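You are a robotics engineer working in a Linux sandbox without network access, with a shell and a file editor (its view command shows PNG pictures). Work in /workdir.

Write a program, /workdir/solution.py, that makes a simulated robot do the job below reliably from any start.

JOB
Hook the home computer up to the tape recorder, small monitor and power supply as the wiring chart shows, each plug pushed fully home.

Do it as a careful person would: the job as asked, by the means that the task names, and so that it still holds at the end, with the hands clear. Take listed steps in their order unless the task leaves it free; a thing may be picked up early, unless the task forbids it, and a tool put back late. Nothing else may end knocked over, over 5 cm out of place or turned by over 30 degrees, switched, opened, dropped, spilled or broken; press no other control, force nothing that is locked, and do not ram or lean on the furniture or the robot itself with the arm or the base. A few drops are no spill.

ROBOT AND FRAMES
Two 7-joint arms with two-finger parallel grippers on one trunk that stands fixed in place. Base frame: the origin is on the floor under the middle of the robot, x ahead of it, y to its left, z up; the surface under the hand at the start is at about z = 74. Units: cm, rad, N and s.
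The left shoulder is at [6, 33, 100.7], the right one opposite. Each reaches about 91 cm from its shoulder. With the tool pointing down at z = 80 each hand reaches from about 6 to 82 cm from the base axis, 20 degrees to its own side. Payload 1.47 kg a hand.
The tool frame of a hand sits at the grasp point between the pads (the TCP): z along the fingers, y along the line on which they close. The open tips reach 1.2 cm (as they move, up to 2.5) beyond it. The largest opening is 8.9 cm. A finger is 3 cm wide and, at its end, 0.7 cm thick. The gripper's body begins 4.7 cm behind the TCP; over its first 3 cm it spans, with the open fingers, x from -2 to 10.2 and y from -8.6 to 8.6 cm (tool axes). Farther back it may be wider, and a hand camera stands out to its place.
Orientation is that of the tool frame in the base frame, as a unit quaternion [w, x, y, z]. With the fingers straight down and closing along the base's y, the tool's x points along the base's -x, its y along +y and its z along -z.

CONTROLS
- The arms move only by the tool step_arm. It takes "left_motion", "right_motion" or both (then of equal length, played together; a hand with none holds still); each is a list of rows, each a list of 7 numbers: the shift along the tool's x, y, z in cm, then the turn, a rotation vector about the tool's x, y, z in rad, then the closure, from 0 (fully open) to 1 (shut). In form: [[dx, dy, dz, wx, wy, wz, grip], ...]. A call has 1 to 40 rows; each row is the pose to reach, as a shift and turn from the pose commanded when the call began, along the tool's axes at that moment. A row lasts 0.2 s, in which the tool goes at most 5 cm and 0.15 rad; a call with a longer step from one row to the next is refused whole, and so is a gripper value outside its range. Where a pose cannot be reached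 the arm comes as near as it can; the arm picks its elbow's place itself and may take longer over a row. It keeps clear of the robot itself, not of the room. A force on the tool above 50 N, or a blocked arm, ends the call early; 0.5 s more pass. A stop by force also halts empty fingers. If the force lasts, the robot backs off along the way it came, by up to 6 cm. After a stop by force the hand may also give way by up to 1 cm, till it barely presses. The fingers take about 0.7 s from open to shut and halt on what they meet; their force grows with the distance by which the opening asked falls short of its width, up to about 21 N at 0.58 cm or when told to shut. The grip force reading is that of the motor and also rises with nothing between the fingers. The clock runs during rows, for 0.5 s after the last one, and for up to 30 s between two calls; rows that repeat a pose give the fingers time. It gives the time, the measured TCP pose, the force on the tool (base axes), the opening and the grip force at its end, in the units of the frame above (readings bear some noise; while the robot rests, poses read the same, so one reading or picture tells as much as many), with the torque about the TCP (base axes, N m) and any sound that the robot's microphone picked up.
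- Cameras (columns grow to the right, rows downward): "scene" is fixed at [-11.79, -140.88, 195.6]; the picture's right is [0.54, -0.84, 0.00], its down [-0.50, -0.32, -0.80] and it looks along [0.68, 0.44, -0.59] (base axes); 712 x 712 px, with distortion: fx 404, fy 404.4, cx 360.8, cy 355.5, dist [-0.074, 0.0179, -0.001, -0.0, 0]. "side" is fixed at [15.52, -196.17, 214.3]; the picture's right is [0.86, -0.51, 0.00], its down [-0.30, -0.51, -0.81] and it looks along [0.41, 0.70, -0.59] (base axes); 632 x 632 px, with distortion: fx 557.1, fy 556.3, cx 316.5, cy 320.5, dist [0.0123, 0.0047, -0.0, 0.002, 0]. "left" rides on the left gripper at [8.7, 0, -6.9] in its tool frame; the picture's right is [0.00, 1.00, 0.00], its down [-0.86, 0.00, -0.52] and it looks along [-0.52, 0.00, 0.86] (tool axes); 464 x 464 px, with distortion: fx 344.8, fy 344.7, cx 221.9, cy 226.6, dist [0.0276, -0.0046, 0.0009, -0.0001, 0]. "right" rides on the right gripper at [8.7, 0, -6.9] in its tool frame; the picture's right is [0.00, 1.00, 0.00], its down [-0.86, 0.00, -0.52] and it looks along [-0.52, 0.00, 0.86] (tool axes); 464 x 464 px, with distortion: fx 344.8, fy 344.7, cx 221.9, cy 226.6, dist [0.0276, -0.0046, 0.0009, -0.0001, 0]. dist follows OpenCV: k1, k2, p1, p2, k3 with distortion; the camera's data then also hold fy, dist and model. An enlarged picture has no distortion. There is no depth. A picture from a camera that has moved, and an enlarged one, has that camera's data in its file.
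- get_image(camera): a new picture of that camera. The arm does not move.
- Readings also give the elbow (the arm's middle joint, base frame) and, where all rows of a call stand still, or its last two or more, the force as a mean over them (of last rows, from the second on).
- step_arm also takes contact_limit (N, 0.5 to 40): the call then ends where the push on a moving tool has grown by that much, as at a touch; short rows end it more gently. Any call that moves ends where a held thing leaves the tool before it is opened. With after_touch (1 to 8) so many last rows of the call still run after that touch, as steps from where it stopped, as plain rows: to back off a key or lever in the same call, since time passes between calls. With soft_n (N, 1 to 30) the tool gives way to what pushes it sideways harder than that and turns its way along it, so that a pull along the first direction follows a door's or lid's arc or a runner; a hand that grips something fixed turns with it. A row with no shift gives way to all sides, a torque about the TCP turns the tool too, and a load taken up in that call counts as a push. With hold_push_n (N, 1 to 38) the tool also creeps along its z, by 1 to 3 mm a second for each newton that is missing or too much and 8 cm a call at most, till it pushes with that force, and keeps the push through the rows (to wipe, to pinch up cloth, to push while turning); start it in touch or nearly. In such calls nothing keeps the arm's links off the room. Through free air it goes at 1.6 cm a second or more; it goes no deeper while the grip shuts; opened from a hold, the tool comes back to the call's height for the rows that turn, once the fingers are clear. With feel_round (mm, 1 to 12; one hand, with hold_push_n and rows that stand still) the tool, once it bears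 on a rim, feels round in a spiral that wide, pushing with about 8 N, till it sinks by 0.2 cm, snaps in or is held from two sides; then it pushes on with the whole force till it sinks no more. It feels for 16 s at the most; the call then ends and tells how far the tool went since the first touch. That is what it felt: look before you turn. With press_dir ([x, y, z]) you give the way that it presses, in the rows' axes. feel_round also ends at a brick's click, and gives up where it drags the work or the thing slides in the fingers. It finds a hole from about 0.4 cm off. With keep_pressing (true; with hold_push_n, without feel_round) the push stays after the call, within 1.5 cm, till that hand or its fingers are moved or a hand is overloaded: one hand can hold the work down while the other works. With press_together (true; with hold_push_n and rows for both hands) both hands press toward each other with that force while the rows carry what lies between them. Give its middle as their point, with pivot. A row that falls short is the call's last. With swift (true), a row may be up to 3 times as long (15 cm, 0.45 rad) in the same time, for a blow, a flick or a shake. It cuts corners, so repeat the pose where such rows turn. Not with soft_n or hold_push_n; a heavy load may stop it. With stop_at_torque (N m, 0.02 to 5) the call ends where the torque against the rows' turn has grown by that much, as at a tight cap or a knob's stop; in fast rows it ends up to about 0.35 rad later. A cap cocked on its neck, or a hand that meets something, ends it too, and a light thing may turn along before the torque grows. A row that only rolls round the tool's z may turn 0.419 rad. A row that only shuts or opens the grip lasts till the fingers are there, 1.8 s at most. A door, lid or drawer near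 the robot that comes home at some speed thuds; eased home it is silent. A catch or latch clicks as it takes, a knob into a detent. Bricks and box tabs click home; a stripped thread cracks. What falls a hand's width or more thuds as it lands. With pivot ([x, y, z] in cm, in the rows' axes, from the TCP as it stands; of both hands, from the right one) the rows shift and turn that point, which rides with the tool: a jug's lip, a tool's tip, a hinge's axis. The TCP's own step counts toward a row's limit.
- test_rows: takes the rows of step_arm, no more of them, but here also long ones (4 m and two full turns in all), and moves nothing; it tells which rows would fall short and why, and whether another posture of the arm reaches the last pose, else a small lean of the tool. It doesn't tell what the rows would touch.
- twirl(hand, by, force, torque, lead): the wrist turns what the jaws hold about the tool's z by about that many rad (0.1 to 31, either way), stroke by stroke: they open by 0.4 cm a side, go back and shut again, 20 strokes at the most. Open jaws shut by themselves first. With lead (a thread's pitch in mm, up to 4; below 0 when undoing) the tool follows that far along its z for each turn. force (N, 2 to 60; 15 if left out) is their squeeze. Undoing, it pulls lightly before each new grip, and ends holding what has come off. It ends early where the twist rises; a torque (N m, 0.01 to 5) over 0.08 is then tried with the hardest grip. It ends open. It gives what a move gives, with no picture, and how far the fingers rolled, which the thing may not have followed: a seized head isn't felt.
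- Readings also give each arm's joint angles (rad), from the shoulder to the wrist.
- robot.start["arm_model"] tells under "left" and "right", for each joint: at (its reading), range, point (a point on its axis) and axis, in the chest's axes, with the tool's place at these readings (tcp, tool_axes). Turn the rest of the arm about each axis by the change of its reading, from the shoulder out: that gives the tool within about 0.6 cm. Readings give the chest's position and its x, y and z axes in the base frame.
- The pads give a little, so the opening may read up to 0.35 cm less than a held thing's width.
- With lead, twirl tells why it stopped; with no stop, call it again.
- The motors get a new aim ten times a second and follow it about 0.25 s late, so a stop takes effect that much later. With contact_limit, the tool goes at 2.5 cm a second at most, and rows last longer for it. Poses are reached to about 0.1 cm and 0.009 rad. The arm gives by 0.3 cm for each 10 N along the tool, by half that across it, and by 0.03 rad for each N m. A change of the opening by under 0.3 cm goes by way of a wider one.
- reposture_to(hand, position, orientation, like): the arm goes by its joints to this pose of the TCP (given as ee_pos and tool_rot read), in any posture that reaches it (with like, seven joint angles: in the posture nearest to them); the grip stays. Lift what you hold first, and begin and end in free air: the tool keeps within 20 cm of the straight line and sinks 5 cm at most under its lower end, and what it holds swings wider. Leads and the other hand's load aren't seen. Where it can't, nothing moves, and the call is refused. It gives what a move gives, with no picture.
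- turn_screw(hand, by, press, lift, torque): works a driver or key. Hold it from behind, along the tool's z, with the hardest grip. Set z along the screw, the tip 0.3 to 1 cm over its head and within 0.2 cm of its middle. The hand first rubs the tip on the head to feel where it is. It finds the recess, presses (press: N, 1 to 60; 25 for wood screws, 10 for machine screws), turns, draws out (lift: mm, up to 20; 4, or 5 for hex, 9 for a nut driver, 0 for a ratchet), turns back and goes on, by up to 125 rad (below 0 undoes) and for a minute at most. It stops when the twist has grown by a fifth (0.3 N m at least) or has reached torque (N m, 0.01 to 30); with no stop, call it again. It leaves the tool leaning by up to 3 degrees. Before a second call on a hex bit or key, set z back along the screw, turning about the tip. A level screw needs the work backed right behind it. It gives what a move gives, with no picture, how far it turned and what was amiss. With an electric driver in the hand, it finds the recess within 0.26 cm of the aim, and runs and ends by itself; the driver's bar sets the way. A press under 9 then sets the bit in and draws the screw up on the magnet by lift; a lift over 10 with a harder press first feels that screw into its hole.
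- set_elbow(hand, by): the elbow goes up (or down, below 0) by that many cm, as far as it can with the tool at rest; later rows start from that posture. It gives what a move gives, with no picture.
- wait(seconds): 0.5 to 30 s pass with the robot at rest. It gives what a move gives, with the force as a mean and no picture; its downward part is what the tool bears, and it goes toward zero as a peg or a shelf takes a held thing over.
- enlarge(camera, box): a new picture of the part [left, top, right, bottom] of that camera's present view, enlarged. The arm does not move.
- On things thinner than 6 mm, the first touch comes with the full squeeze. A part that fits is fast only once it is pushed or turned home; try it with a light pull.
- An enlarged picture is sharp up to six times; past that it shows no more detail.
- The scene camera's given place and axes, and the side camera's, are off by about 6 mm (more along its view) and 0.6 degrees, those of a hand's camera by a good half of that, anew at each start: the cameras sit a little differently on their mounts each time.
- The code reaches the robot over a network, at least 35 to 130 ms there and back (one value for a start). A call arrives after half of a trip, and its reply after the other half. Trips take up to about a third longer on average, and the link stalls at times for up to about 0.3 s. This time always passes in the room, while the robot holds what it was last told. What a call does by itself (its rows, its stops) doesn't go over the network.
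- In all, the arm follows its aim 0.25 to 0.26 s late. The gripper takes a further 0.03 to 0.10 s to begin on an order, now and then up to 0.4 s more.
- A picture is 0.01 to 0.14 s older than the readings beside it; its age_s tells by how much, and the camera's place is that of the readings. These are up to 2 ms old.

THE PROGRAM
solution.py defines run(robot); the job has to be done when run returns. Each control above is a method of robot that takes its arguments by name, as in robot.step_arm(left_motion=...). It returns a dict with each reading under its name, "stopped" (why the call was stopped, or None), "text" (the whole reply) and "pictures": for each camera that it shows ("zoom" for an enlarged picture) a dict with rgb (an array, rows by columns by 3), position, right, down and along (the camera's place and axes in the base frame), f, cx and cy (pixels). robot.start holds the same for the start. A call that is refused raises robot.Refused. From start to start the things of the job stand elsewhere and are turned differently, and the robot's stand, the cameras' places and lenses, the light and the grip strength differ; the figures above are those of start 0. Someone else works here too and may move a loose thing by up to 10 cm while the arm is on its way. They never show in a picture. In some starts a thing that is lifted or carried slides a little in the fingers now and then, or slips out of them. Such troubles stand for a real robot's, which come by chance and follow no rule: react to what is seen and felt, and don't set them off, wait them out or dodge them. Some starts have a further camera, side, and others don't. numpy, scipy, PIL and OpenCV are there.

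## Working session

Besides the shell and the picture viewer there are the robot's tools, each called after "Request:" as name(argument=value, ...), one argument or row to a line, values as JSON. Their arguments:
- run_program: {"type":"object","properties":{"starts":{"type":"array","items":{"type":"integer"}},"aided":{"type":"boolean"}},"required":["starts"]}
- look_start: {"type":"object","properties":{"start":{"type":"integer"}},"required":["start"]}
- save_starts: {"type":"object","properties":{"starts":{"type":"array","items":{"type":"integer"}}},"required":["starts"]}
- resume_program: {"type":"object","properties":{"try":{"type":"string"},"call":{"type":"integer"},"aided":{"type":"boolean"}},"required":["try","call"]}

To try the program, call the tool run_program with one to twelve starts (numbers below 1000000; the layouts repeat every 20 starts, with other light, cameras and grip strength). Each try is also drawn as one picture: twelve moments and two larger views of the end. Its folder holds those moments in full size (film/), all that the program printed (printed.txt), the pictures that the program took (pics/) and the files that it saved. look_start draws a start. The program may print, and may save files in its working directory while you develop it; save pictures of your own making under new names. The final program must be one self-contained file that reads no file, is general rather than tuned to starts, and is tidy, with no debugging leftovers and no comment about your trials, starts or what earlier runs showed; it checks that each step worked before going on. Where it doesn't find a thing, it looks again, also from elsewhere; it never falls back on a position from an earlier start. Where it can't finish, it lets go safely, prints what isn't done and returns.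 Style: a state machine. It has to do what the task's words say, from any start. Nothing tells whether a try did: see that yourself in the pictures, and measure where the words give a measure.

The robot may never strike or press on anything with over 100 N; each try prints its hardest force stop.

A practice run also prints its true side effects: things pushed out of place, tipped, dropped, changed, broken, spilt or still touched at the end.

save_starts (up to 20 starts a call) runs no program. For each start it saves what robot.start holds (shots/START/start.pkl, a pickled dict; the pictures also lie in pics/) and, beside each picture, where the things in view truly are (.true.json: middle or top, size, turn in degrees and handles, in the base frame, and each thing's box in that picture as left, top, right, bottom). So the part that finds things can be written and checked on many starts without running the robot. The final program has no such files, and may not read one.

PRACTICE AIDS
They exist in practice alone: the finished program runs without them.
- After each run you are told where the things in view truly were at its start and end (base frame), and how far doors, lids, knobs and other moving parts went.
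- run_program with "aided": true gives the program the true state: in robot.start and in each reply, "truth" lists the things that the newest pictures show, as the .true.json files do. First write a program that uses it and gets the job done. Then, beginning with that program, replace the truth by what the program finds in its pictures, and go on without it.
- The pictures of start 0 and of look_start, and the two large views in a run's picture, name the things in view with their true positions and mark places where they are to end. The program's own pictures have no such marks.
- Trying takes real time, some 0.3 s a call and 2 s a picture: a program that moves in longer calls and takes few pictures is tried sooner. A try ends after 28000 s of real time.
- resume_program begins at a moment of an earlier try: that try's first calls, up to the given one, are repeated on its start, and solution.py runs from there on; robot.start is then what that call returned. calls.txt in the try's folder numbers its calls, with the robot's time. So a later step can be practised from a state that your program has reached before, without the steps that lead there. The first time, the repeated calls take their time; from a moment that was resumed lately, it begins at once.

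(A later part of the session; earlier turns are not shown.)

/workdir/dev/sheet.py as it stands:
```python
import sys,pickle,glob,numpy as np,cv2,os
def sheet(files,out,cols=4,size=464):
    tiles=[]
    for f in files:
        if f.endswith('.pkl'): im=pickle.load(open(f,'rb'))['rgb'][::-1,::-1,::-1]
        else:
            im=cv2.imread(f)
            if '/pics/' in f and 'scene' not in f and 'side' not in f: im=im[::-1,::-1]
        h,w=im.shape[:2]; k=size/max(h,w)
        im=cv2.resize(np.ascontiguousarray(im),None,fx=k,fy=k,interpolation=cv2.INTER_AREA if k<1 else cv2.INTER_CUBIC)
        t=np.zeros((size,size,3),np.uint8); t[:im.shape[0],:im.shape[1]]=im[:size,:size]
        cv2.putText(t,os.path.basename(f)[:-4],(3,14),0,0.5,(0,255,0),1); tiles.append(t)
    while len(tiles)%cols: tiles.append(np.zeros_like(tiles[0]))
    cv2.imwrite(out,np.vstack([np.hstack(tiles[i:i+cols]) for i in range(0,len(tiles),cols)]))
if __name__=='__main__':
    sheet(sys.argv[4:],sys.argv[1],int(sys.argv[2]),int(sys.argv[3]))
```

```bash
cd /workdir && cat runs/007_start17/printed.txt | cut -c1-220; ls runs/007_start17
```

```text
  r 6  [ 33.92  -9.9  100.83] err [-0.08  0.1  -0.17] F [-0.1 -0.5 -0.1] T [0.01, 0.03, 0.0] w 8.87 0.0 q [ 0.29 -0.52  0.39  2.4   0.12  1.11 -2.55] [] t 1.9 rt 1.4
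  repost left [-0.57 -0.98  0.56  2.58  0.51  1.35  2.77] [-0.57 -0.99  0.56  2.58  0.52  1.35  2.76] [ 34.02  26.97 101.02] None 8.9
JOB white 0 tape recorder
plan left 0.96 -40
  l 1  [ 34.    26.98 101.02] err [ 0.   -0.02  0.02] F [0.1 0.2 0.2] T [0.0, 0.01, 0.01] w 2.46 0.0 q [-0.57 -0.99  0.56  2.58  0.52  1.35  2.76] [] t 11.2 rt 1.7
  repost left [-1.23 -0.75  0.96  2.58  0.88  1.    2.19] [-1.21 -0.73  0.95  2.58  0.86  0.99  2.2 ] [43.4  38.52 92.83] None 12.7
  l 3  [43.41 38.67 85.79] err [ 0.01  0.12 -0.08] F [ 0.2 -0.9  0.4] T [-0.01, 0.0, -0.02] w 2.46 0.0 q [-1.28 -0.56  1.16  2.66  0.97  0.71  2.14] [] t 13.8 rt 1.4
  l 3  [43.6  38.54 79.27] err [ 0.2  -0.01 -0.1 ] F [-0.2 -0.6 -0.3] T [0.0, 0.02, 0.0] w 2.46 0.0 q [-1.63 -0.29  1.61  2.68  1.03  0.37  2.07] [] t 15.1 rt 1.3
  l 5  [43.51 38.48 76.82] err [ 0.11 -0.07 -0.05] F [-0.2 -0.4  0.7] T [0.01, -0.02, 0.01] w 2.46 0.0 q [-1.94 -0.3   1.95  2.66  1.2   0.31  1.94] [] t 16.8 rt 1.8
  l 2  [43.31 38.61 76.82] err [ 0.02 -0.   -0.1 ] F [ 0.4 -0.2 -0.7] T [0.01, 0.01, 0.0] w 2.46 0.0 q [-1.94 -0.29  1.94  2.66  1.2   0.31  1.93] [] t 17.8 rt 1.2
  l 2  [43.35 38.63 76.88] err [-0.03  0.08 -0.09] F [ 0.5 -0.4 -0.5] T [0.03, 0.0, 0.01] w 2.46 0.0 q [-1.93 -0.29  1.94  2.66  1.19  0.31  1.93] [] t 18.7 rt 1.1
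  l 4  [43.35 38.63 76.87] err [-0.03  0.08 -0.1 ] F [ 0.1 -0.9 -0.4] T [0.03, 0.02, 0.0] w 1.45 27.3 q [-1.93 -0.29  1.94  2.66  1.19  0.31  1.93] [] t 20.3 rt 2.7
  l 7  [47.49 37.35 78.06] err [-0.06  0.12  0.09] F [-0.3  0.4 -0.4] T [0.02, -0.03, 0.03] w 1.45 28.0 q [-2.   -0.34  2.02  2.56  1.06  0.35  2.17] [] t 22.3 rt 5.3
  l 4  [48.44 37.24 79.24] err [-0.    0.06 -0.03] F [ 0.5 -0.2  0.2] T [-0.02, -0.02, 0.0] w 1.45 27.5 q [-1.95 -0.35  1.95  2.53  0.99  0.39  2.24] [] t 23.9 rt 3.9
  l 2  [48.55 37.26 79.35] err [0.1  0.13 0.05] F [ 0.3 -0.3  0.5] T [-0.02, -0.03, -0.01] w 1.45 27.6 q [-1.94 -0.35  1.94  2.53  0.99  0.39  2.24] [] t 24.9 rt 1.9
  l 2  [48.4  37.05 79.33] err [ 0.06 -0.    0.11] F [-0.3  0.1 -0.7] T [-0.02, -0.01, 0.0] w 1.45 27.5 q [-1.93 -0.35  1.94  2.54  0.98  0.39  2.25] [] t 25.9 rt 2.2
  l 2  [48.41 37.17 79.25] err [ 0.02 -0.02  0.09] F [-1.1 -0.5 -0.3] T [-0.01, 0.04, -0.01] w 1.45 27.8 q [-1.94 -0.35  1.95  2.53  0.99  0.39  2.24] [] t 26.8 rt 3.2
  l 3  [48.67 37.15 79.22] err [ 0.03 -0.04  0.04] F [ 1.   0.7 -0.2] T [0.02, 0.0, 0.01] w 1.45 27.7 q [-1.96 -0.36  1.96  2.52  1.    0.39  2.24] [] t 28.1 rt 3.1
      depth 0.23 push -2.0 side 1.3 up 0.1 [('white plug', [49.9, 37.1, 77.0], -93.0, 90)]
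  l 3  [48.91 37.09 79.3 ] err [ 0.02 -0.11  0.08] F [0.1 0.  0.4] T [0.0, 0.0, -0.01] w 1.45 27.6 q [-1.96 -0.36  1.96  2.52  1.    0.4   2.24] [] t 29.3 rt 3.2
      depth 0.47 push -1.2 side 0.6 up 0.7 [('white plug', [50.2, 37.0, 77.1], -93.0, 90)]
  l 3  [49.13 37.11 79.22] err [-0.01 -0.14  0.02] F [-1.9 -1.6  0.2] T [-0.04, 0.04, -0.04] w 1.45 28.4 q [-1.98 -0.37  1.98  2.51  1.01  0.4   2.23] [] t 30.4 rt 2.4
      depth 0.69 push 0.7 side -1.1 up 0.5 [('white plug', [50.4, 37.0, 77.0], -93.0, 90)]
  l 3  [49.25 37.08 79.27] err [-0.14 -0.19  0.03] F [-3.6 -3.2 -0.1] T [-0.07, 0.09, -0.11] w 1.45 27.9 q [-1.97 -0.38  1.97  2.5   1.    0.41  2.23] [] t 31.6 rt 3.1
      depth 0.81 push 2.4 side -2.8 up 0.2 [('white plug', [50.5, 37.0, 77.0], -93.0, 90)]
  l 3  [49.48 37.11 79.24] err [-0.16 -0.15 -0.  ] F [-3.3 -3.1 -1.9] T [-0.09, 0.09, -0.12] w 1.45 27.9 q [-1.98 -0.38  1.98  2.49  1.01  0.41  2.23] [] t 32.8 rt 2.9
      depth 1.04 push 2.1 side -2.7 up -1.6 [('white plug', [50.7, 37.0, 77.0], -93.0, 90)]
  l 3  [49.63 37.04 79.24] err [-0.26 -0.13 -0.03] F [-5.9 -0.6  1.1] T [-0.03, 0.13, -0.07] w 1.45 27.7 q [-1.99 -0.39  1.98  2.49  1.01  0.42  2.24] [] t 33.9 rt 2.6
      depth 1.19 push 4.8 side -0.4 up 1.4 [('white plug', [50.9, 37.0, 77.0], -93.0, 90)]
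  l 3  [49.68 37.05 79.26] err [-0.46 -0.08 -0.04] F [-7.5 -0.5 -0.3] T [-0.03, 0.15, -0.08] w 1.45 27.6 q [-1.99 -0.39  1.98  2.48  1.    0.42  2.24] [] t 35.1 rt 2.9
      depth 1.24 push 6.4 side -0.3 up 0.0 [('white plug', [50.9, 37.0, 77.0], -93.0, 90)]
  l 3  [49.96 37.06 79.24] err [-0.43 -0.02 -0.06] F [-8.1  0.  -1.4] T [-0.02, 0.19, -0.03] w 1.45 28.1 q [-2.   -0.4   2.    2.48  1.02  0.42  2.23] [] t 36.3 rt 3.3
      depth 1.52 push 7.0 side 0.1 up -1.1 [('white plug', [51.2, 37.0, 77.0], -93.0, 90)]
  l 3  [50.13 37.03 79.23] err [-0.5   0.02 -0.1 ] F [-8.   0.6  0.1] T [0.0, 0.18, 0.03] w 1.45 28.1 q [-2.01 -0.4   2.01  2.47  1.    0.42  2.25] ['heard: snap'] t 37.5 rt 2.3
      depth 1.69 push 6.9 side 0.7 up 0.4 [('white plug', [51.3, 37.0, 77.0], -93.0, 90)]
  l 3  [50.18 37.07 79.22] err [-0.7   0.11 -0.15] F [-11.8  -0.6   2.2] T [-0.04, 0.27, -0.02] w 1.45 28.5 q [-2.03 -0.4   2.02  2.47  1.    0.43  2.24] [] t 38.6 rt 3.9
      depth 1.74 push 10.7 side -0.7 up 2.5 [('white plug', [51.4, 37.0, 77.0], -93.0, 90)]
  l 3  [50.53 36.93 79.22] err [-0.6   0.06 -0.19] F [-10.2  -0.9   0.5] T [-0.03, 0.24, 0.0] w 1.45 28.0 q [-2.03 -0.41  2.02  2.46  1.01  0.43  2.24] [] t 39.8 rt 3.1
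      depth 2.10 push 9.1 side -0.9 up 0.8 [('white plug', [51.8, 36.9, 77.0], -93.0, 90)]
  l 3  [50.83 36.91 79.21] err [-0.55  0.03 -0.25] F [-11.2  -1.8   0. ] T [-0.02, 0.28, -0.03] w 1.45 27.6 q [-2.04 -0.42  2.03  2.44  1.02  0.44  2.24] [] t 41.0 rt 2.6
      depth 2.40 push 10.0 side -1.8 up 0.3 [('white plug', [52.0, 36.8, 77.0], -93.0, 91)]
  l 3  [50.85 36.92 79.22] err [-0.78  0.01 -0.29] F [-13.5  -2.1   1.2] T [-0.05, 0.29, 0.0] w 1.45 28.0 q [-2.04 -0.42  2.03  2.44  1.    0.44  2.24] [] t 42.1 rt 2.9
      depth 2.42 push 12.3 side -2.2 up 1.5 [('white plug', [52.0, 36.9, 77.0], -93.0, 90)]
  l 3  [50.84 36.91 79.21] err [-1.04  0.03 -0.35] F [-18.4  -2.4   3.7] T [-0.04, 0.35, -0.05] w 1.45 27.8 q [-2.04 -0.42  2.03  2.44  1.01  0.44  2.24] [] t 43.3 rt 2.2
      depth 2.41 push 17.2 side -2.8 up 4.0 [('white plug', [52.0, 36.8, 77.0], -93.0, 91)]
  l 2  [50.83 36.9  79.2 ] err [ 0.04 -0.01 -0.01] F [ 3.2 -0.2  0.8] T [0.0, -0.05, -0.01] w 1.45 27.3 q [-2.03 -0.42  2.02  2.45  1.02  0.43  2.24] [] t 44.4 rt 2.7
  l 3  [50.64 36.95 79.11] err [-0.15  0.04 -0.1 ] F [-0.2 -0.5  0.3] T [0.02, 0.0, -0.01] w 2.61 0.1 q [-2.03 -0.42  2.03  2.45  1.02  0.43  2.24] [] t 45.7 rt 2.2
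  l 5  [50.05 37.06 84.18] err [-0.14  0.12 -0.03] F [ 0.  -0.2 -0.4] T [-0.01, -0.05, 0.01] w 2.61 0.0 q [-1.66 -0.34  1.6   2.49  0.78  0.51  2.42] [] t 47.3 rt 1.6
  l 3  [45.18 37.39 91.09] err [-0.02  0.18 -0.12] F [-0.5 -0.1  0.2] T [0.01, 0.04, -0.02] w 2.61 0.0 q [-1.17 -0.61  1.01  2.57  0.8   0.83  2.38] [] t 48.5 rt 1.7
JOB white 1 home computer
plan left 0.96 -40
  l 1  [45.24 37.16 91.92] err [ 0.04 -0.05 -0.08] F [ 0.3 -0.2 -0.3] T [0.01, -0.01, -0.01] w 2.53 0.1 q [-1.16 -0.63  0.99  2.56  0.79  0.86  2.38] [] t 50.3 rt 1.9
  repost left [-0.81 -0.78  0.91  2.63  0.83  0.96  2.4 ] [-0.79 -0.76  0.9   2.63  0.82  0.95  2.41] [42.04 26.58 92.84] None 51.5
  l 3  [42.12 26.67 85.92] err [0.08 0.04 0.05] F [ 0.2 -1.  -0.3] T [0.02, -0.02, 0.01] w 2.53 0.0 q [-0.85 -0.58  1.09  2.71  0.93  0.67  2.36] [] t 52.7 rt 1.1
  l 3  [41.91 26.53 79.49] err [-0.13 -0.1   0.12] F [ 1.   0.  -0.3] T [-0.02, 0.05, 0.0] w 2.53 0.0 q [-1.08 -0.26  1.42  2.75  0.95  0.3   2.33] [] t 54.0 rt 1.1
  l 5  [42.02 26.69 77.  ] err [-0.02  0.06  0.13] F [-0.4 -0.3 -0.6] T [0.0, 0.01, 0.03] w 2.53 0.0 q [-1.64 -0.16  1.99  2.74  0.98  0.15  2.28] [] t 55.7 rt 2.2
  l 2  [42.03 26.62 76.81] err [-0.02  0.04  0.07] F [-0.5  0.9 -0.6] T [-0.01, -0.01, 0.0] w 2.53 0.1 q [-1.66 -0.17  2.03  2.74  1.01  0.15  2.26] [] t 56.6 rt 1.2
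  l 2  [42.12 26.57 76.89] err [ 0.06 -0.02  0.09] F [ 0.8 -0.8 -0.6] T [0.0, 0.02, 0.01] w 2.53 0.1 q [-1.65 -0.17  2.01  2.74  1.    0.15  2.27] [] t 57.6 rt 1.4
  l 4  [42.12 26.57 76.89] err [ 0.06 -0.02  0.09] F [-0.2  0.1  0. ] T [0.01, 0.01, 0.01] w 1.44 27.9 q [-1.66 -0.17  2.01  2.74  1.    0.15  2.27] [] t 59.2 rt 2.3
  l 10  [49.73 25.59 78.05] err [0.09 0.09 0.06] F [0.2 0.4 0.5] T [0.0, 0.0, 0.0] w 1.44 27.4 q [-1.81 -0.42  2.11  2.48  0.95  0.33  2.63] [] t 61.8 rt 7.0
  l 4  [50.63 25.66 79.33] err [0.09 0.16 0.04] F [-0.4 -0.6 -0.4] T [0.02, 0.0, 0.0] w 1.44 27.7 q [-1.77 -0.42  2.04  2.46  0.89  0.38  2.67] [] t 63.4 rt 3.0
  l 2  [50.49 25.56 79.32] err [0.05 0.22 0.07] F [ 0.2 -0.3 -0.9] T [0.0, -0.02, 0.0] w 1.44 27.9 q [-1.76 -0.42  2.04  2.46  0.89  0.38  2.68] [] t 64.4 rt 2.7
  l 2  [50.45 25.39 79.32] err [-0.04  0.11  0.1 ] F [ 1.3 -0.4  0.7] T [0.01, 0.0, 0.0] w 1.44 28.3 q [-1.76 -0.42  2.04  2.46  0.89  0.38  2.68] [] t 65.4 rt 2.4
  l 2  [50.55 25.43 79.31] err [-0.03  0.04  0.12] F [-0.3 -0.3 -0.3] T [0.01, -0.01, -0.01] w 1.44 27.5 q [-1.76 -0.42  2.04  2.46  0.9   0.38  2.68] [] t 66.3 rt 1.7
  l 3  [50.77 25.42 79.31] err [-0.06 -0.03  0.14] F [-0.1 -0.4 -0.8] T [0.0, -0.02, -0.01] w 1.44 27.9 q [-1.77 -0.43  2.05  2.45  0.9   0.38  2.67] [] t 67.6 rt 2.9
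      depth 0.23 push -0.2 side -0.1 up -0.5 [('white plug', [51.9, 25.4, 77.0], -90.0, 90)]
  l 3  [51.11 25.45 79.28] err [ 0.03 -0.07  0.13] F [-0.6 -0.3  0. ] T [0.02, 0.04, -0.02] w 1.44 28.2 q [-1.78 -0.44  2.05  2.44  0.9   0.39  2.68] [] t 68.8 rt 2.8
      depth 0.57 push 0.3 side 0.0 up 0.3 [('white plug', [52.2, 25.5, 77.0], -90.0, 90)]
  l 3  [51.25 25.47 79.22] err [-0.08 -0.1   0.06] F [-3.3 -0.6  1.9] T [0.0, -0.04, -0.03] w 1.44 27.7 q [-1.81 -0.43  2.08  2.43  0.88  0.38  2.69] [] t 69.9 rt 2.4
      depth 0.71 push 3.0 side -0.3 up 2.2 [('white plug', [52.4, 25.5, 77.0], -90.0, 91)]
  l 3  [51.51 25.49 79.2 ] err [-0.07 -0.11 -0.03] F [-4.1  0.   0.3] T [-0.02, 0.03, -0.05] w 1.44 28.0 q [-1.82 -0.43  2.09  2.43  0.89  0.38  2.68] [] t 71.1 rt 3.6
      depth 0.97 push 3.8 side 0.3 up 0.6 [('white plug', [52.6, 25.5, 76.9], -90.0, 91)]
  l 3  [51.63 25.49 79.23] err [-0.2  -0.12 -0.08] F [-6.1 -0.7  0.6] T [-0.04, 0.11, -0.02] w 1.44 28.5 q [-1.82 -0.44  2.09  2.42  0.88  0.39  2.68] [] t 72.3 rt 2.4
      depth 1.09 push 5.8 side -0.4 up 0.9 [('white plug', [52.7, 25.5, 77.0], -90.0, 91)]
  l 3  [51.68 25.49 79.24] err [-0.4  -0.13 -0.12] F [-7.8 -0.7  0.3] T [-0.03, 0.18, -0.04] w 1.44 28.1 q [-1.82 -0.44  2.08  2.41  0.88  0.4   2.69] [] t 73.4 rt 2.2
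      depth 1.14 push 7.5 side -0.4 up 0.6 [('white plug', [52.8, 25.5, 77.0], -90.0, 91)]
  l 3  [51.97 25.5  79.24] err [-0.36 -0.12 -0.17] F [-8.3 -2.2 -0.1] T [-0.09, 0.2, -0.12] w 1.44 27.8 q [-1.84 -0.45  2.09  2.4   0.88  0.4   2.68] [] t 74.6 rt 2.8
      depth 1.43 push 8.0 side -1.9 up 0.2 [('white plug', [53.1, 25.5, 77.0], -90.0, 91)]
  l 3  [52.17 25.49 79.22] err [-0.41 -0.13 -0.23] F [-8.8 -1.7  0.2] T [-0.05, 0.2, -0.04] w 1.44 28.2 q [-1.84 -0.46  2.1   2.4   0.89  0.4   2.68] ['heard: snap'] t 75.8 rt 3.0
      depth 1.63 push 8.5 side -1.4 up 0.5 [('white plug', [53.3, 25.5, 77.0], -90.0, 91)]
  l 3  [52.24 25.54 79.26] err [-0.59 -0.09 -0.25] F [-11.4  -2.1  -0.6] T [-0.07, 0.28, -0.06] w 1.44 27.7 q [-1.84 -0.46  2.09  2.39  0.88  0.41  2.68] [] t 76.9 rt 3.3
      depth 1.70 push 11.1 side -1.8 up -0.3 [('white plug', [53.3, 25.5, 77.0], -90.0, 90)]
  l 3  [52.26 25.53 79.24] err [-0.82 -0.07 -0.3 ] F [-19.4  -0.3   5.3] T [0.01, 0.39, -0.01] w 1.44 27.5 q [-1.84 -0.47  2.09  2.39  0.88  0.42  2.69] [] t 78.1 rt 2.2
      depth 1.72 push 19.1 side 0.0 up 5.6 [('white plug', [53.3, 25.5, 77.0], -90.0, 91)]
  l 2  [52.26 25.54 79.23] err [ 0.05  0.01 -0.01] F [-1.7 -0.3  3. ] T [0.02, -0.03, -0.02] w 1.44 28.0 q [-1.84 -0.47  2.09  2.39  0.88  0.42  2.68] [] t 79.2 rt 2.0
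  l 3  [52.26 25.53 79.14] err [ 0.05  0.   -0.1 ] F [-0.2  0.2  0. ] T [0.01, -0.02, 0.0] w 2.6 0.0 q [-1.84 -0.47  2.09  2.39  0.89  0.42  2.68] [] t 80.5 rt 1.6
  l 5  [51.7 25.5 84.3] err [ 0.09 -0.03  0.06] F [ 0.2 -0.7 -0.5] T [0.0, -0.01, -0.02] w 2.6 0.1 q [-1.53 -0.4   1.74  2.41  0.7   0.52  2.82] [] t 82.1 rt 1.6
  l 3  [46.76 25.6  91.25] err [0.15 0.07 0.01] F [0.3 0.1 0.4] T [-0.02, -0.08, 0.02] w 2.6 0.1 q [-0.98 -0.61  1.14  2.51  0.74  0.8   2.79] [] t 83.3 rt 1.6
JOB red 0 tape recorder
plan left 0.6278627554594213 -55
  l 1  [46.67 25.61 92.03] err [0.06 0.08 0.03] F [-0.7  0.4  0.2] T [-0.03, 0.04, -0.02] w 2.52 0.1 q [-0.96 -0.62  1.11  2.49  0.73  0.83  2.8 ] [] t 85.4 rt 2.2
  repost left [-1.12 -1.17  0.73  2.85  0.86  1.23  2.28] [-1.09 -1.14  0.71  2.85  0.84  1.2   2.3 ] [33.   40.25 92.88] None 86.7
  l 3  [33.08 40.17 85.98] err [ 0.08 -0.1   0.11] F [-0.5  1.2  0.5] T [-0.02, 0.04, -0.04] w 2.52 0.0 q [-0.98 -0.95  0.85  2.98  0.98  0.89  2.3 ] [] t 88.3 rt 2.0
  l 3  [32.98 40.39 79.39] err [-0.02  0.12  0.02] F [-0.3 -0.6  0. ] T [-0.02, 0.0, 0.0] w 2.52 0.0 q [-0.69 -0.41  0.66  3.05  0.93  0.3   2.34] [] t 89.9 rt 1.7
  l 5  [32.93 40.36 76.79] err [-0.07  0.09 -0.08] F [0.1 0.2 1.1] T [0.0, 0.0, 0.0] w 2.52 0.1 q [-0.6  -0.19  0.61  3.02  1.1   0.09  2.17] [] t 91.6 rt 1.5
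  l 2  [33.03 40.33 76.91] err [-0.03  0.14 -0.04] F [-1.2 -0.4  0.5] T [-0.02, 0.05, -0.02] w 2.52 0.1 q [-0.61 -0.2   0.62  3.02  1.09  0.1   2.19] [] t 92.5 rt 0.7
  l 2  [32.99 40.22 76.8 ] err [-0.04  0.09 -0.11] F [0.4 0.4 0.1] T [0.0, 0.0, 0.0] w 2.52 0.0 q [-0.6  -0.19  0.62  3.02  1.1   0.09  2.18] [] t 93.5 rt 0.8
  l 4  [33.01 40.23 76.82] err [-0.02  0.1  -0.09] F [0.2 1.1 0.7] T [0.04, 0.03, -0.02] w 1.44 27.4 q [-0.6  -0.19  0.62  3.02  1.1   0.09  2.18] [] t 95.1 rt 2.1
  l 15  [48.45 42.96 77.86] err [-0.01  0.01 -0.06] F [ 0.  -0.4 -0.3] T [-0.01, 0.0, 0.01] w 1.44 27.7 q [-0.87  0.21  0.57  2.57 -0.2   0.17  2.98] [] t 98.7 rt 8.1
  l 4  [49.33 42.94 79.3 ] err [-0.03  0.02  0.08] F [-0.6  0.5  0.2] T [-0.02, -0.01, 0.03] w 1.44 28.1 q [-0.83  0.17  0.57  2.55 -0.1   0.22  2.92] [] t 100.3 rt 2.6
  l 2  [49.42 42.92 79.06] err [ 0.03  0.03 -0.08] F [-0.8  0.2  0.7] T [0.02, -0.01, 0.01] w 1.44 27.7 q [-0.83  0.18  0.56  2.54 -0.11  0.21  2.93] [] t 101.3 rt 1.5
  l 2  [49.3  42.83 79.28] err [-0.04 -0.06 -0.02] F [-0.1 -0.4  0.3] T [0.02, 0.02, 0.0] w 1.44 27.7 q [-0.83  0.17  0.56  2.55 -0.1   0.22  2.92] [] t 102.3 rt 1.9
  l 2  [49.33 42.93 79.16] err [-0.07 -0.05 -0.08] F [ 0.4 -0.4 -0.1] T [0.01, 0.01, 0.01] w 1.44 28.0 q [-0.83  0.18  0.56  2.55 -0.1   0.21  2.92] [] t 103.2 rt 1.4
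  l 3  [49.61 42.98 79.26] err [-0.04  0.02 -0.03] F [-1.1  0.5 -0.3] T [-0.06, 0.0, 0.03] w 1.44 27.7 q [-0.84  0.18  0.58  2.53 -0.08  0.23  2.89] [] t 104.5 rt 1.9
      depth 0.25 push 1.5 side 0.8 up -0.2 [('red plug', [50.8, 42.9, 77.1], -92.0, 90)]
  l 3  [49.88 42.89 79.16] err [-0.02  0.01 -0.1 ] F [ 0.2 -0.1 -0.1] T [0.01, 0.01, -0.03] w 1.44 28.0 q [-0.82  0.19  0.55  2.53 -0.12  0.22  2.92] [] t 105.7 rt 2.5
      depth 0.52 push 0.2 side 0.3 up 0.0 [('red plug', [51.0, 42.9, 77.0], -92.0, 90)]
  l 3  [50.08 42.86 79.19] err [-0.07 -0.02 -0.12] F [-3.2 -0.9 -1.2] T [-0.05, 0.08, -0.07] w 1.44 28.2 q [-0.8   0.2   0.54  2.52 -0.12  0.23  2.94] [] t 106.8 rt 1.7
      depth 0.72 push 3.6 side -0.6 up -1.1 [('red plug', [51.2, 42.8, 77.0], -92.0, 90)]
  l 3  [50.12 42.88 79.2 ] err [-0.28 -0.02 -0.14] F [-3.3 -1.6 -1.3] T [-0.03, 0.12, -0.05] w 1.44 28.4 q [-0.82  0.2   0.55  2.51 -0.11  0.23  2.92] [] t 108.0 rt 1.4
      depth 0.76 push 3.7 side -1.3 up -1.2 [('red plug', [51.3, 42.9, 77.0], -92.0, 90)]
  l 3  [50.43 42.9  79.19] err [-0.22 -0.   -0.17] F [-3.8 -2.6 -2.2] T [-0.03, 0.15, -0.07] w 1.44 27.7 q [-0.8   0.21  0.54  2.5  -0.12  0.24  2.94] [] t 109.2 rt 1.8
      depth 1.07 push 4.1 side -2.3 up -2.1 [('red plug', [51.6, 42.8, 77.0], -92.0, 90)]
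  l 3  [50.49 42.87 79.16] err [-0.41  0.04 -0.22] F [-5.6 -0.9 -1.9] T [0.04, 0.18, -0.03] w 1.44 28.2 q [-0.8   0.21  0.53  2.51 -0.13  0.22  2.94] [] t 110.3 rt 2.2
      depth 1.13 push 6.0 side -0.7 up -1.8 [('red plug', [51.7, 42.8, 77.0], -92.0, 90)]
  l 3  [50.6  42.86 79.21] err [-0.54  0.07 -0.23] F [-8.8  0.9 -1.2] T [0.01, 0.21, 0.0] w 1.44 27.8 q [-0.74  0.2   0.48  2.5  -0.09  0.23  2.92] [] t 111.5 rt 2.7
      depth 1.24 push 9.2 side 1.0 up -1.1 [('red plug', [51.8, 42.8, 77.0], -92.0, 90)]
  l 3  [50.91 42.84 79.18] err [-0.48  0.09 -0.27] F [-8.   0.2 -2.4] T [0.04, 0.22, 0.02] w 1.44 28.0 q [-0.74  0.21  0.48  2.49 -0.09  0.24  2.92] ['heard: snap'] t 112.7 rt 1.9
      depth 1.55 push 8.4 side 0.3 up -2.3 [('red plug', [52.1, 42.8, 77.0], -92.0, 90)]
  l 3  [51.08 42.84 79.19] err [-0.56  0.12 -0.29] F [-10.5   3.1  -0.7] T [0.03, 0.25, -0.01] w 1.44 27.7 q [-0.73  0.22  0.47  2.48 -0.09  0.24  2.93] [] t 113.8 rt 2.0
      depth 1.72 push 11.0 side 3.1 up -0.6 [('red plug', [52.2, 42.8, 77.0], -92.0, 90)]
  l 3  [51.09 42.85 79.2 ] err [-0.8   0.11 -0.31] F [-16.8   0.7   1.3] T [0.01, 0.27, 0.05] w 1.44 27.8 q [-0.72  0.22  0.47  2.48 -0.1   0.24  2.93] [] t 115.0 rt 2.5
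      depth 1.73 push 17.2 side 0.5 up 1.4 [('red plug', [52.2, 42.8, 77.0], -92.0, 90)]
  l 2  [51.08 42.85 79.19] err [ 0.04 -0.   -0.01] F [-3.1 -0.2  1.9] T [0.02, 0.01, 0.0] w 1.44 28.1 q [-0.72  0.22  0.47  2.48 -0.1   0.24  2.93] [] t 116.1 rt 3.0
  l 3  [51.1  42.85 79.08] err [ 0.06 -0.   -0.12] F [ 0.1  0.3 -0.2] T [-0.01, 0.0, -0.04] w 2.6 0.0 q [-0.72  0.22  0.46  2.48 -0.1   0.24  2.93] [] t 117.4 rt 1.9
  l 5  [50.38 42.97 84.29] err [-0.06  0.1   0.09] F [-0.2 -0.7  0.1] T [-0.02, -0.01, 0.03] w 2.6 0.1 q [-0.78  0.04  0.55  2.48  0.12  0.4   2.77] [] t 119.0 rt 2.2
  l 3  [45.21 42.83 91.19] err [-0.23 -0.22 -0.01] F [-0.1  0.2  0.2] T [-0.01, 0.0, 0.01] w 2.6 0.1 q [-0.74 -0.32  0.47  2.57  0.36  0.66  2.57] [] t 120.3 rt 1.0
JOB red 1 home computer
plan right 0.9186575194464136 25
  repost left [-0.69 -0.99  0.53  2.56  0.51  1.4   2.56] [-0.68 -1.    0.53  2.56  0.51  1.39  2.56] [ 34.    29.97 102.01] None 122.5
  r 1  [ 33.91  -9.95 100.89] err [-0.09  0.05 -0.11] F [ 0.3 -0.1  0. ] T [0.0, 0.0, 0.01] w 2.48 0.1 q [ 0.29 -0.52  0.39  2.4   0.12  1.12 -2.55] [] t 123.9 rt 1.0
Traceback (most recent call last):
  File "solution.py", line 290, in run
    hi = G.shifted([0, 0, 16]); h.repost(hi, h.arm.solve(hi, rad(ln), q))
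                                ~~~~~~~~^^^^^^^^^^^^^^^^^^^^^^^^^^^^^^^^^
  File "solution.py", line 197, in repost
    L = self.rig.reply = self.rig.robot.reposture_to(hand=self.name, position=list(map(float, goal.p)), orientation=[float(v) for v in (w, x, y, z)], like=list(map(float, joints)))
                         ~~~~~~~~~~~~~~~~~~~~~~~~~~~^^^^^^^^^^^^^^^^^^^^^^^^^^^^^^^^^^^^^^^^^^^^^^^^^^^^^^^^^^^^^^^^^^^^^^^^^^^^^^^^^^^^^^^^^^^^^^^^^^^^^^^^^^^^^^^^^^^^^^^^^^^^^^^^
Refused: it found no way there; nothing moved
calls.txt
film
film.png
k000_survey.pkl
k001_row.pkl
k002_row.pkl
k003_survey.pkl
k004_row.pkl
k005_row.pkl
k006_white_hover.pkl
k007_white_near.pkl
k008_white_nearz.pkl
k009_white_shut.pkl
k010_white_low.pkl
k011_white_held.pkl
k012_white_ring.pkl
k013_white_front.pkl
k014_white_in.pkl
k015_white_after.pkl
k016_white_away.pkl
k017_white_hover.pkl
k018_white_near.pkl
k019_white_nearz.pkl
k020_white_shut.pkl
k021_white_low.pkl
k022_white_held.pkl
k023_white_ring.pkl
k024_white_front.pkl
k025_white_in.pkl
k026_white_after.pkl
k027_white_away.pkl
k028_red_hover.pkl
k029_red_near.pkl
k030_red_nearz.pkl
k031_red_shut.pkl
k032_red_low.pkl
k033_red_held.pkl
k034_red_ring.pkl
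k035_red_front.pkl
k036_red_in.pkl
k037_red_after.pkl
k038_red_away.pkl
pics
printed.txt
solution.py
```

```bash
cd /workdir && R=runs/007_start17; python3 dev/sheet.py view/a.png 3 464 $R/k00[0-5]*.pkl; python3 dev/sheet.py view/b.png 4 400 $R/k00[6-9]*.pkl $R/k01[0-7]*.pkl; python3 dev/sheet.py view/c.png 4 400 $R/k02[8-9]*.pkl $R/k03*.pkl $R/k027*.pkl
```

```text
(no output)
```

View /workdir/view/a.png

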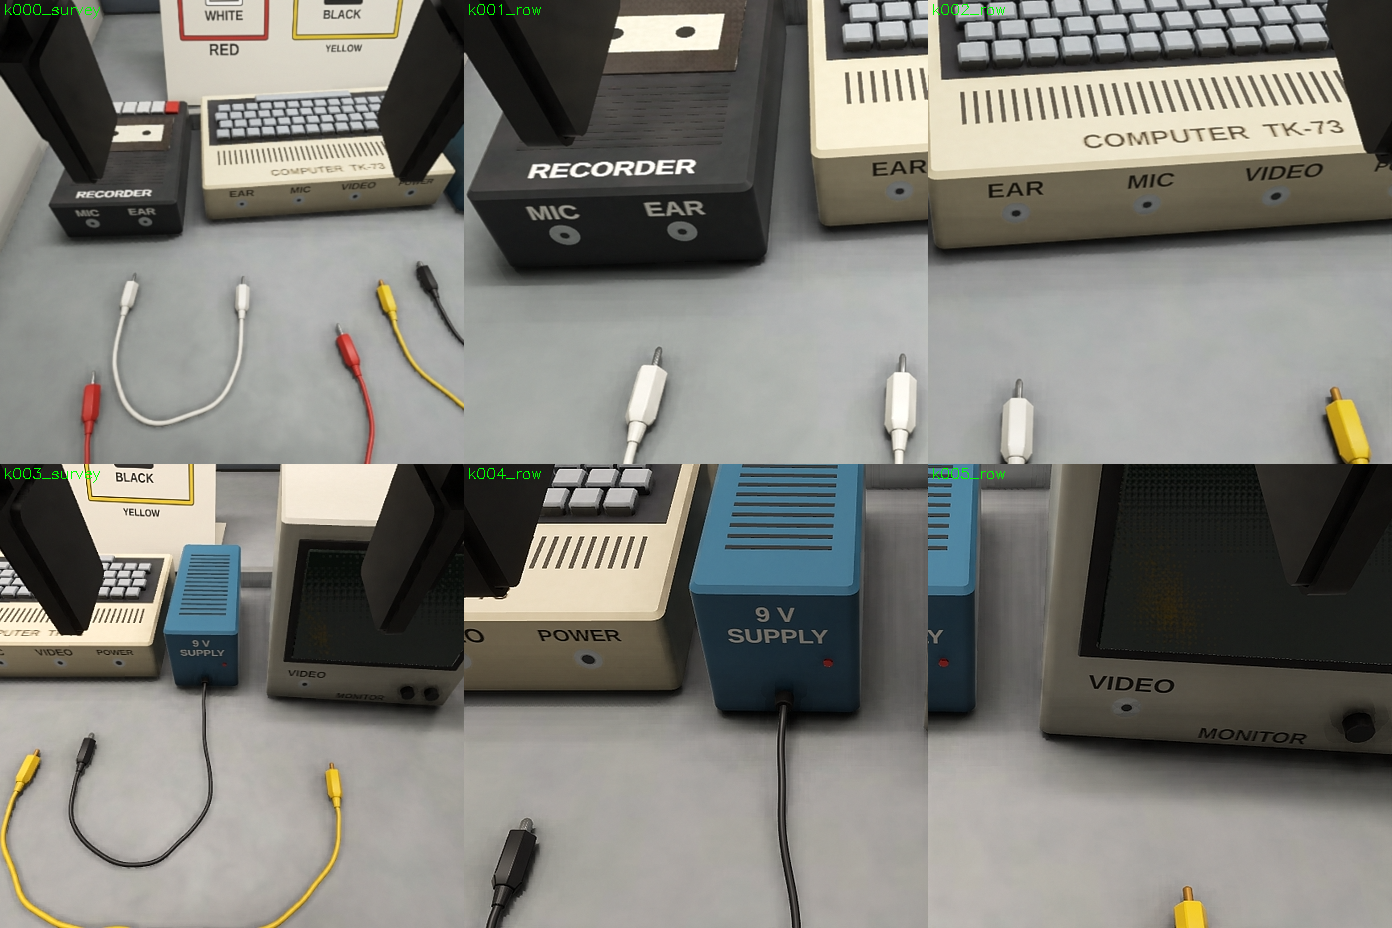

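View /workdir/view/b.png

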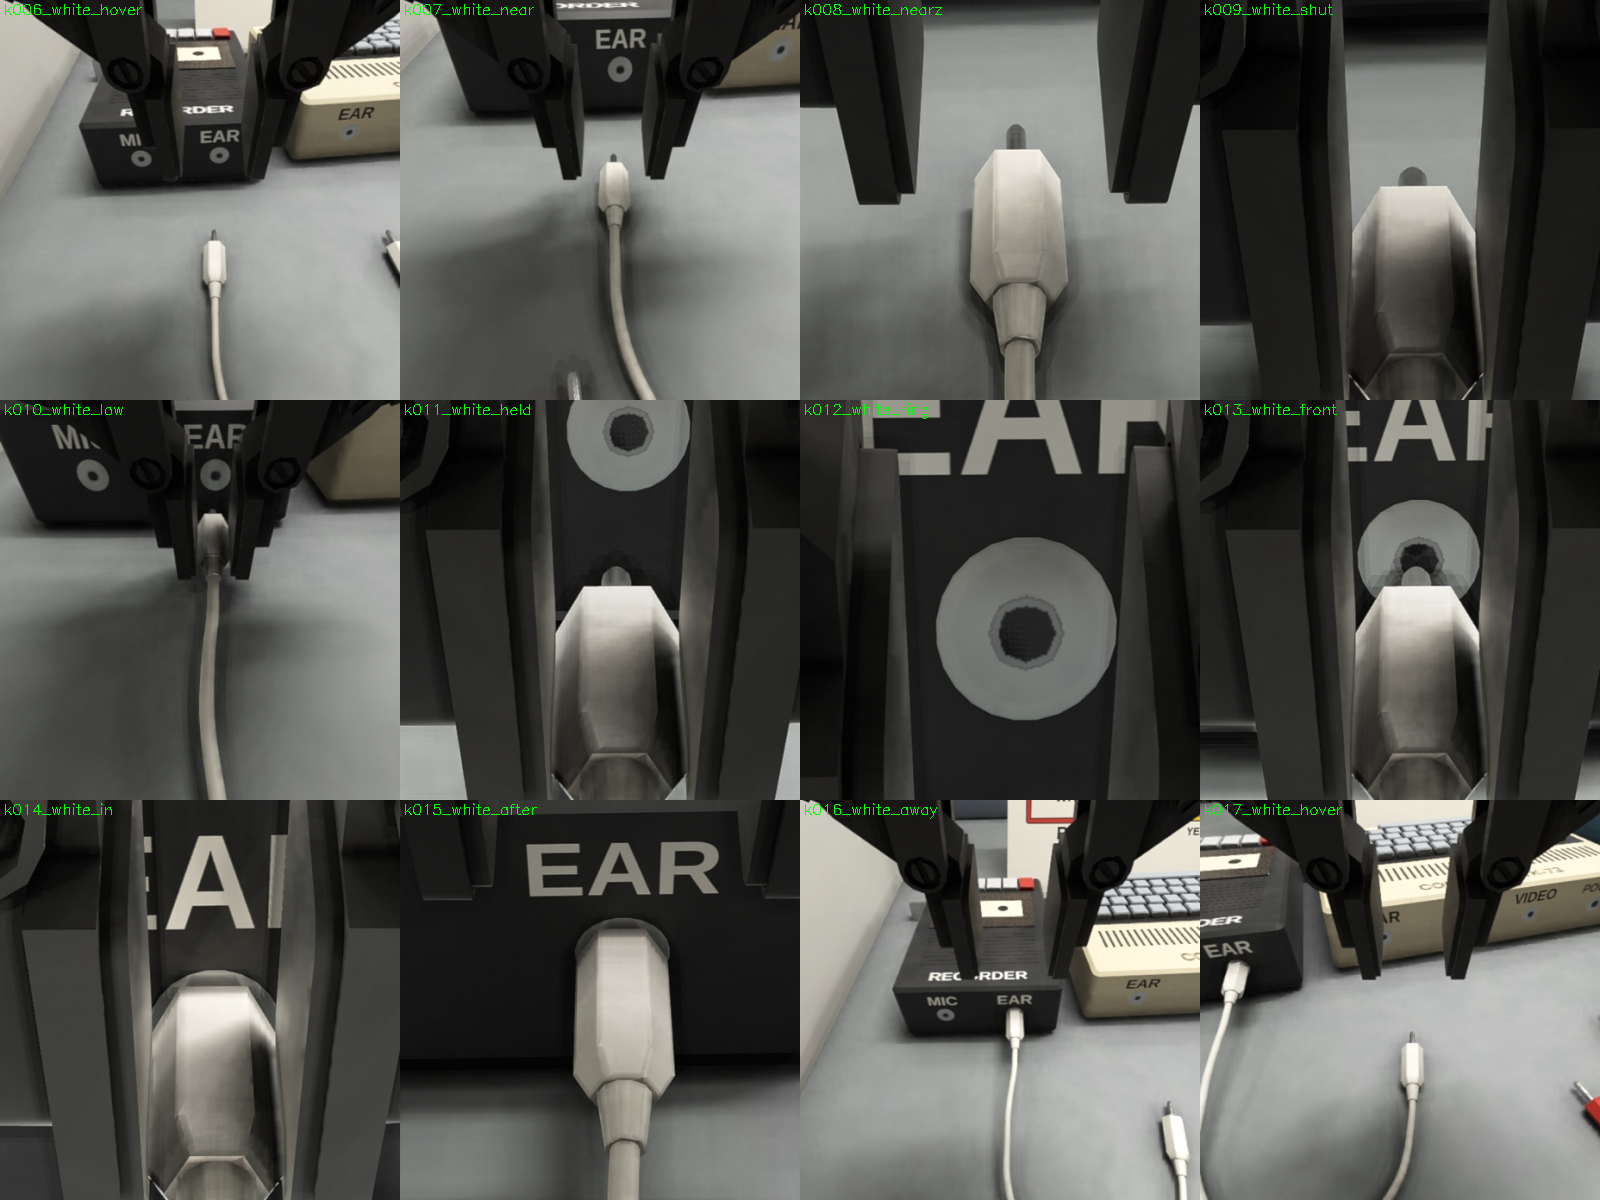

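View /workdir/view/c.png

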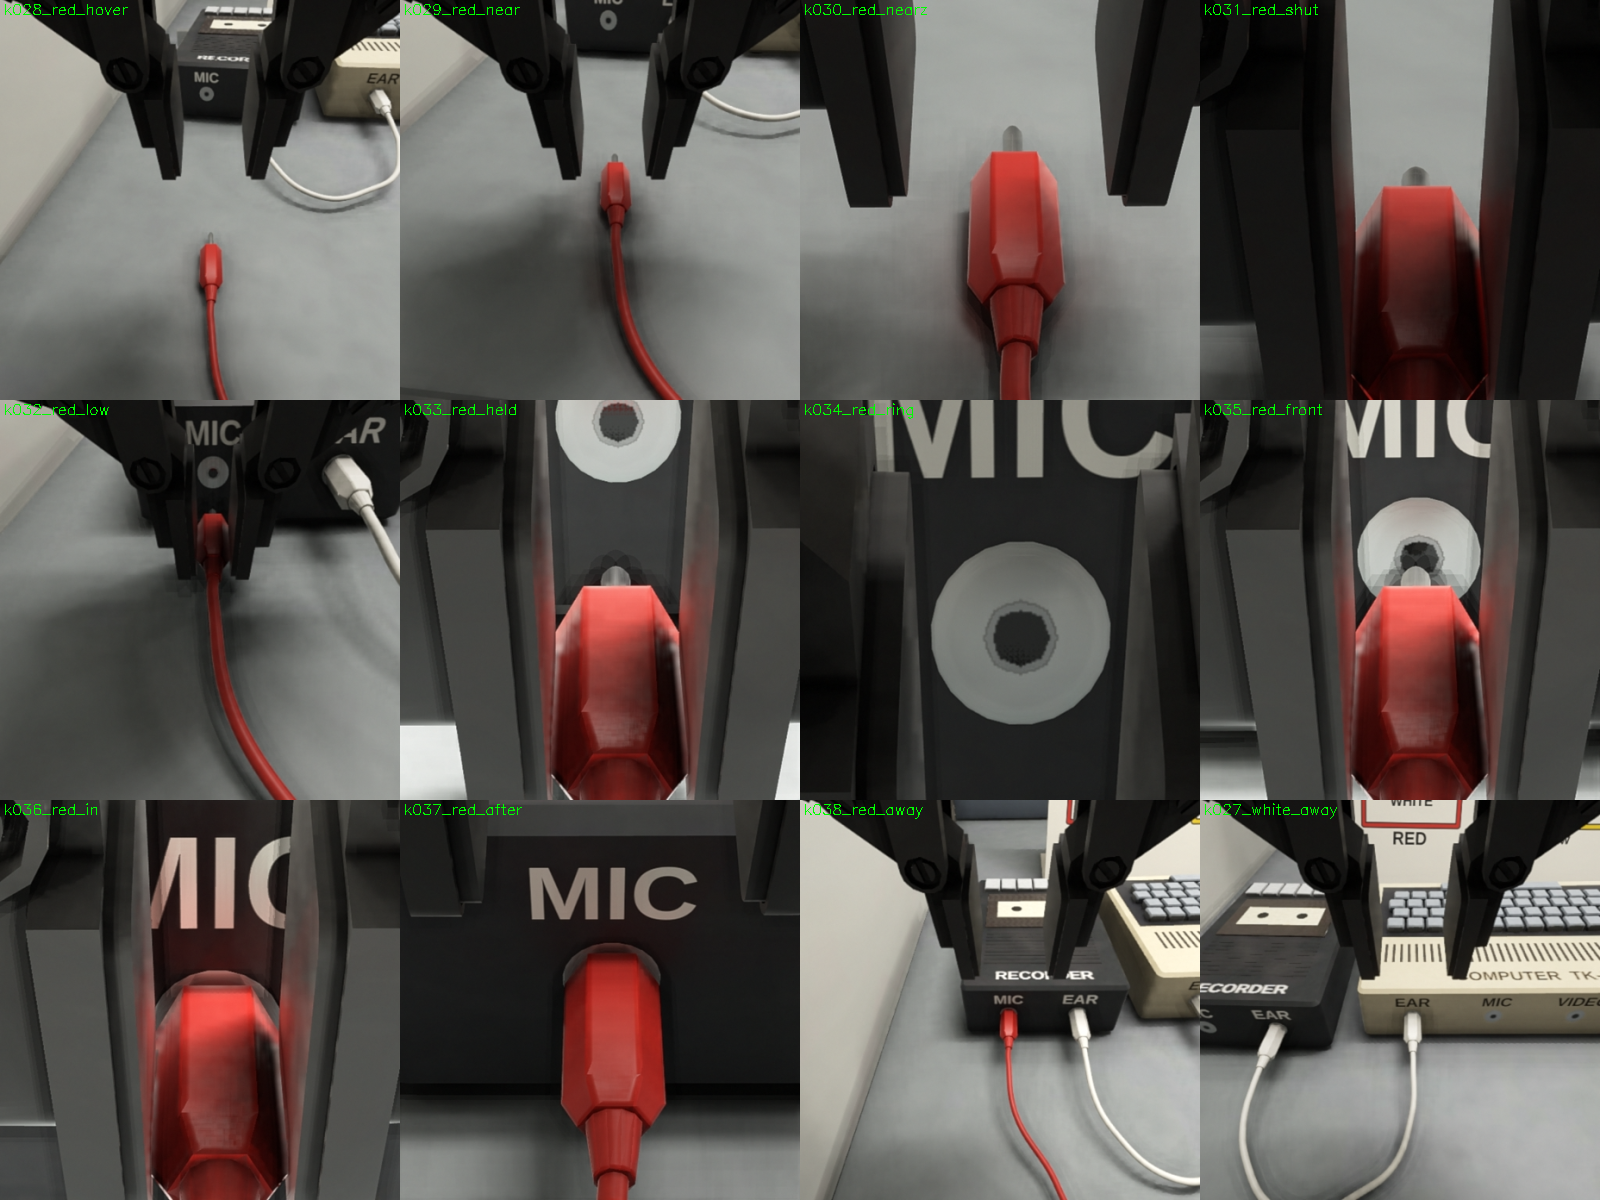

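```bash
cd /workdir && ls shots/0 shots/0/pics; python3 - <<'E'
import json,glob
t=json.load(open(glob.glob('shots/0/pics/*scene*.true.json')[0]))
print(json.dumps(t)[:3000])
E
python3 dev/sheet.py view/a.png 5 330 $(for i in $(seq 0 19); do ls shots/$i/pics/*left*.png; done)
```

```text
shots/0:
pics
start.pkl

shots/0/pics:
000_left.json
000_left.png
000_left.true.json
000_right.json
000_right.png
000_right.true.json
000_scene.json
000_scene.png
000_scene.true.json
000_side.json
000_side.png
000_side.true.json
{"time_s": 0.0, "things": [{"name": "white lead", "centre": [50.6, 25.8, 74.3], "corners": [[56.7, 31.3, 74.6], [48.1, 29.4, 74.2], [48.2, 21.5, 74.2], [56.0, 20.5, 74.6]], "top_z": 74.6, "box": [126, 371, 152, 388]}, {"name": "white plug", "centre": [59.1, 31.2, 74.6], "size": [1.4, 1.2, 5.2], "yaw": -91.0, "tilt": 90, "foot_top_z": [74.0, 75.2]}, {"name": "white plug", "centre": [58.4, 20.8, 74.6], "size": [1.4, 1.2, 5.2], "yaw": -82.0, "tilt": 90, "foot_top_z": [74.0, 75.2]}, {"name": "red lead", "centre": [49.3, 28.9, 74.3], "corners": [[60.0, 37.5, 74.6], [49.5, 36.0, 74.2], [45.0, 21.5, 74.2], [52.6, 16.4, 74.6]], "top_z": 74.6, "box": [120, 362, 150, 392]}, {"name": "red plug", "centre": [62.3, 36.9, 74.6], "size": [1.4, 1.2, 5.2], "yaw": -105.0, "tilt": 90, "foot_top_z": [74.0, 75.2]}, {"name": "red plug", "centre": [55.0, 16.0, 74.6], "size": [1.4, 1.2, 5.2], "yaw": -98.0, "tilt": 90, "foot_top_z": [74.0, 75.2], "box": [150, 381, 160, 387]}, {"name": "yellow lead", "centre": [45.0, -6.0, 74.3], "corners": [[55.8, 7.4, 74.6], [46.5, 5.3, 74.2], [42.2, -17.7, 74.2], [49.1, -22.8, 74.6]], "top_z": 74.6, "box": [152, 389, 199, 432]}, {"name": "yellow plug", "centre": [58.0, 7.0, 74.6], "size": [1.4, 1.2, 4.8], "yaw": -102.0, "tilt": 90, "foot_top_z": [74.0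, 75.2], "box": [168, 385, 177, 390]}, {"name": "yellow plug", "centre": [51.3, -23.3, 74.6], "size": [1.4, 1.2, 4.8], "yaw": -102.0, "tilt": 90, "foot_top_z": [74.0, 75.2], "box": [199, 419, 209, 426]}, {"name": "black lead", "centre": [57.4, -8.0, 74.4], "corners": [[70.4, -11.5, 75.8], [58.2, 0.6, 74.6], [50.4, -6.7, 74.2], [57.3, -13.0, 74.2]], "top_z": 75.8, "box": [174, 385, 219, 412]}, {"name": "black plug", "centre": [61.4, 0.5, 74.6], "size": [1.4, 1.2, 4.8], "yaw": -90.0, "tilt": 90, "foot_top_z": [74.0, 75.2], "box": [183, 385, 192, 392]}, {"name": "small monitor", "centre": [75.7, -30.1, 84.5], "size": [21.0, 22.4, 21.0], "yaw": -100.0, "tilt": 0, "foot_top_z": [74.0, 95.0], "box": [216, 340, 291, 419]}, {"name": "power supply", "centre": [80.5, -11.5, 78.5], "size": [8.0, 19.0, 9.0], "yaw": -90.0, "tilt": 0, "foot_top_z": [74.0, 83.0], "box": [212, 366, 223, 387]}]}
```

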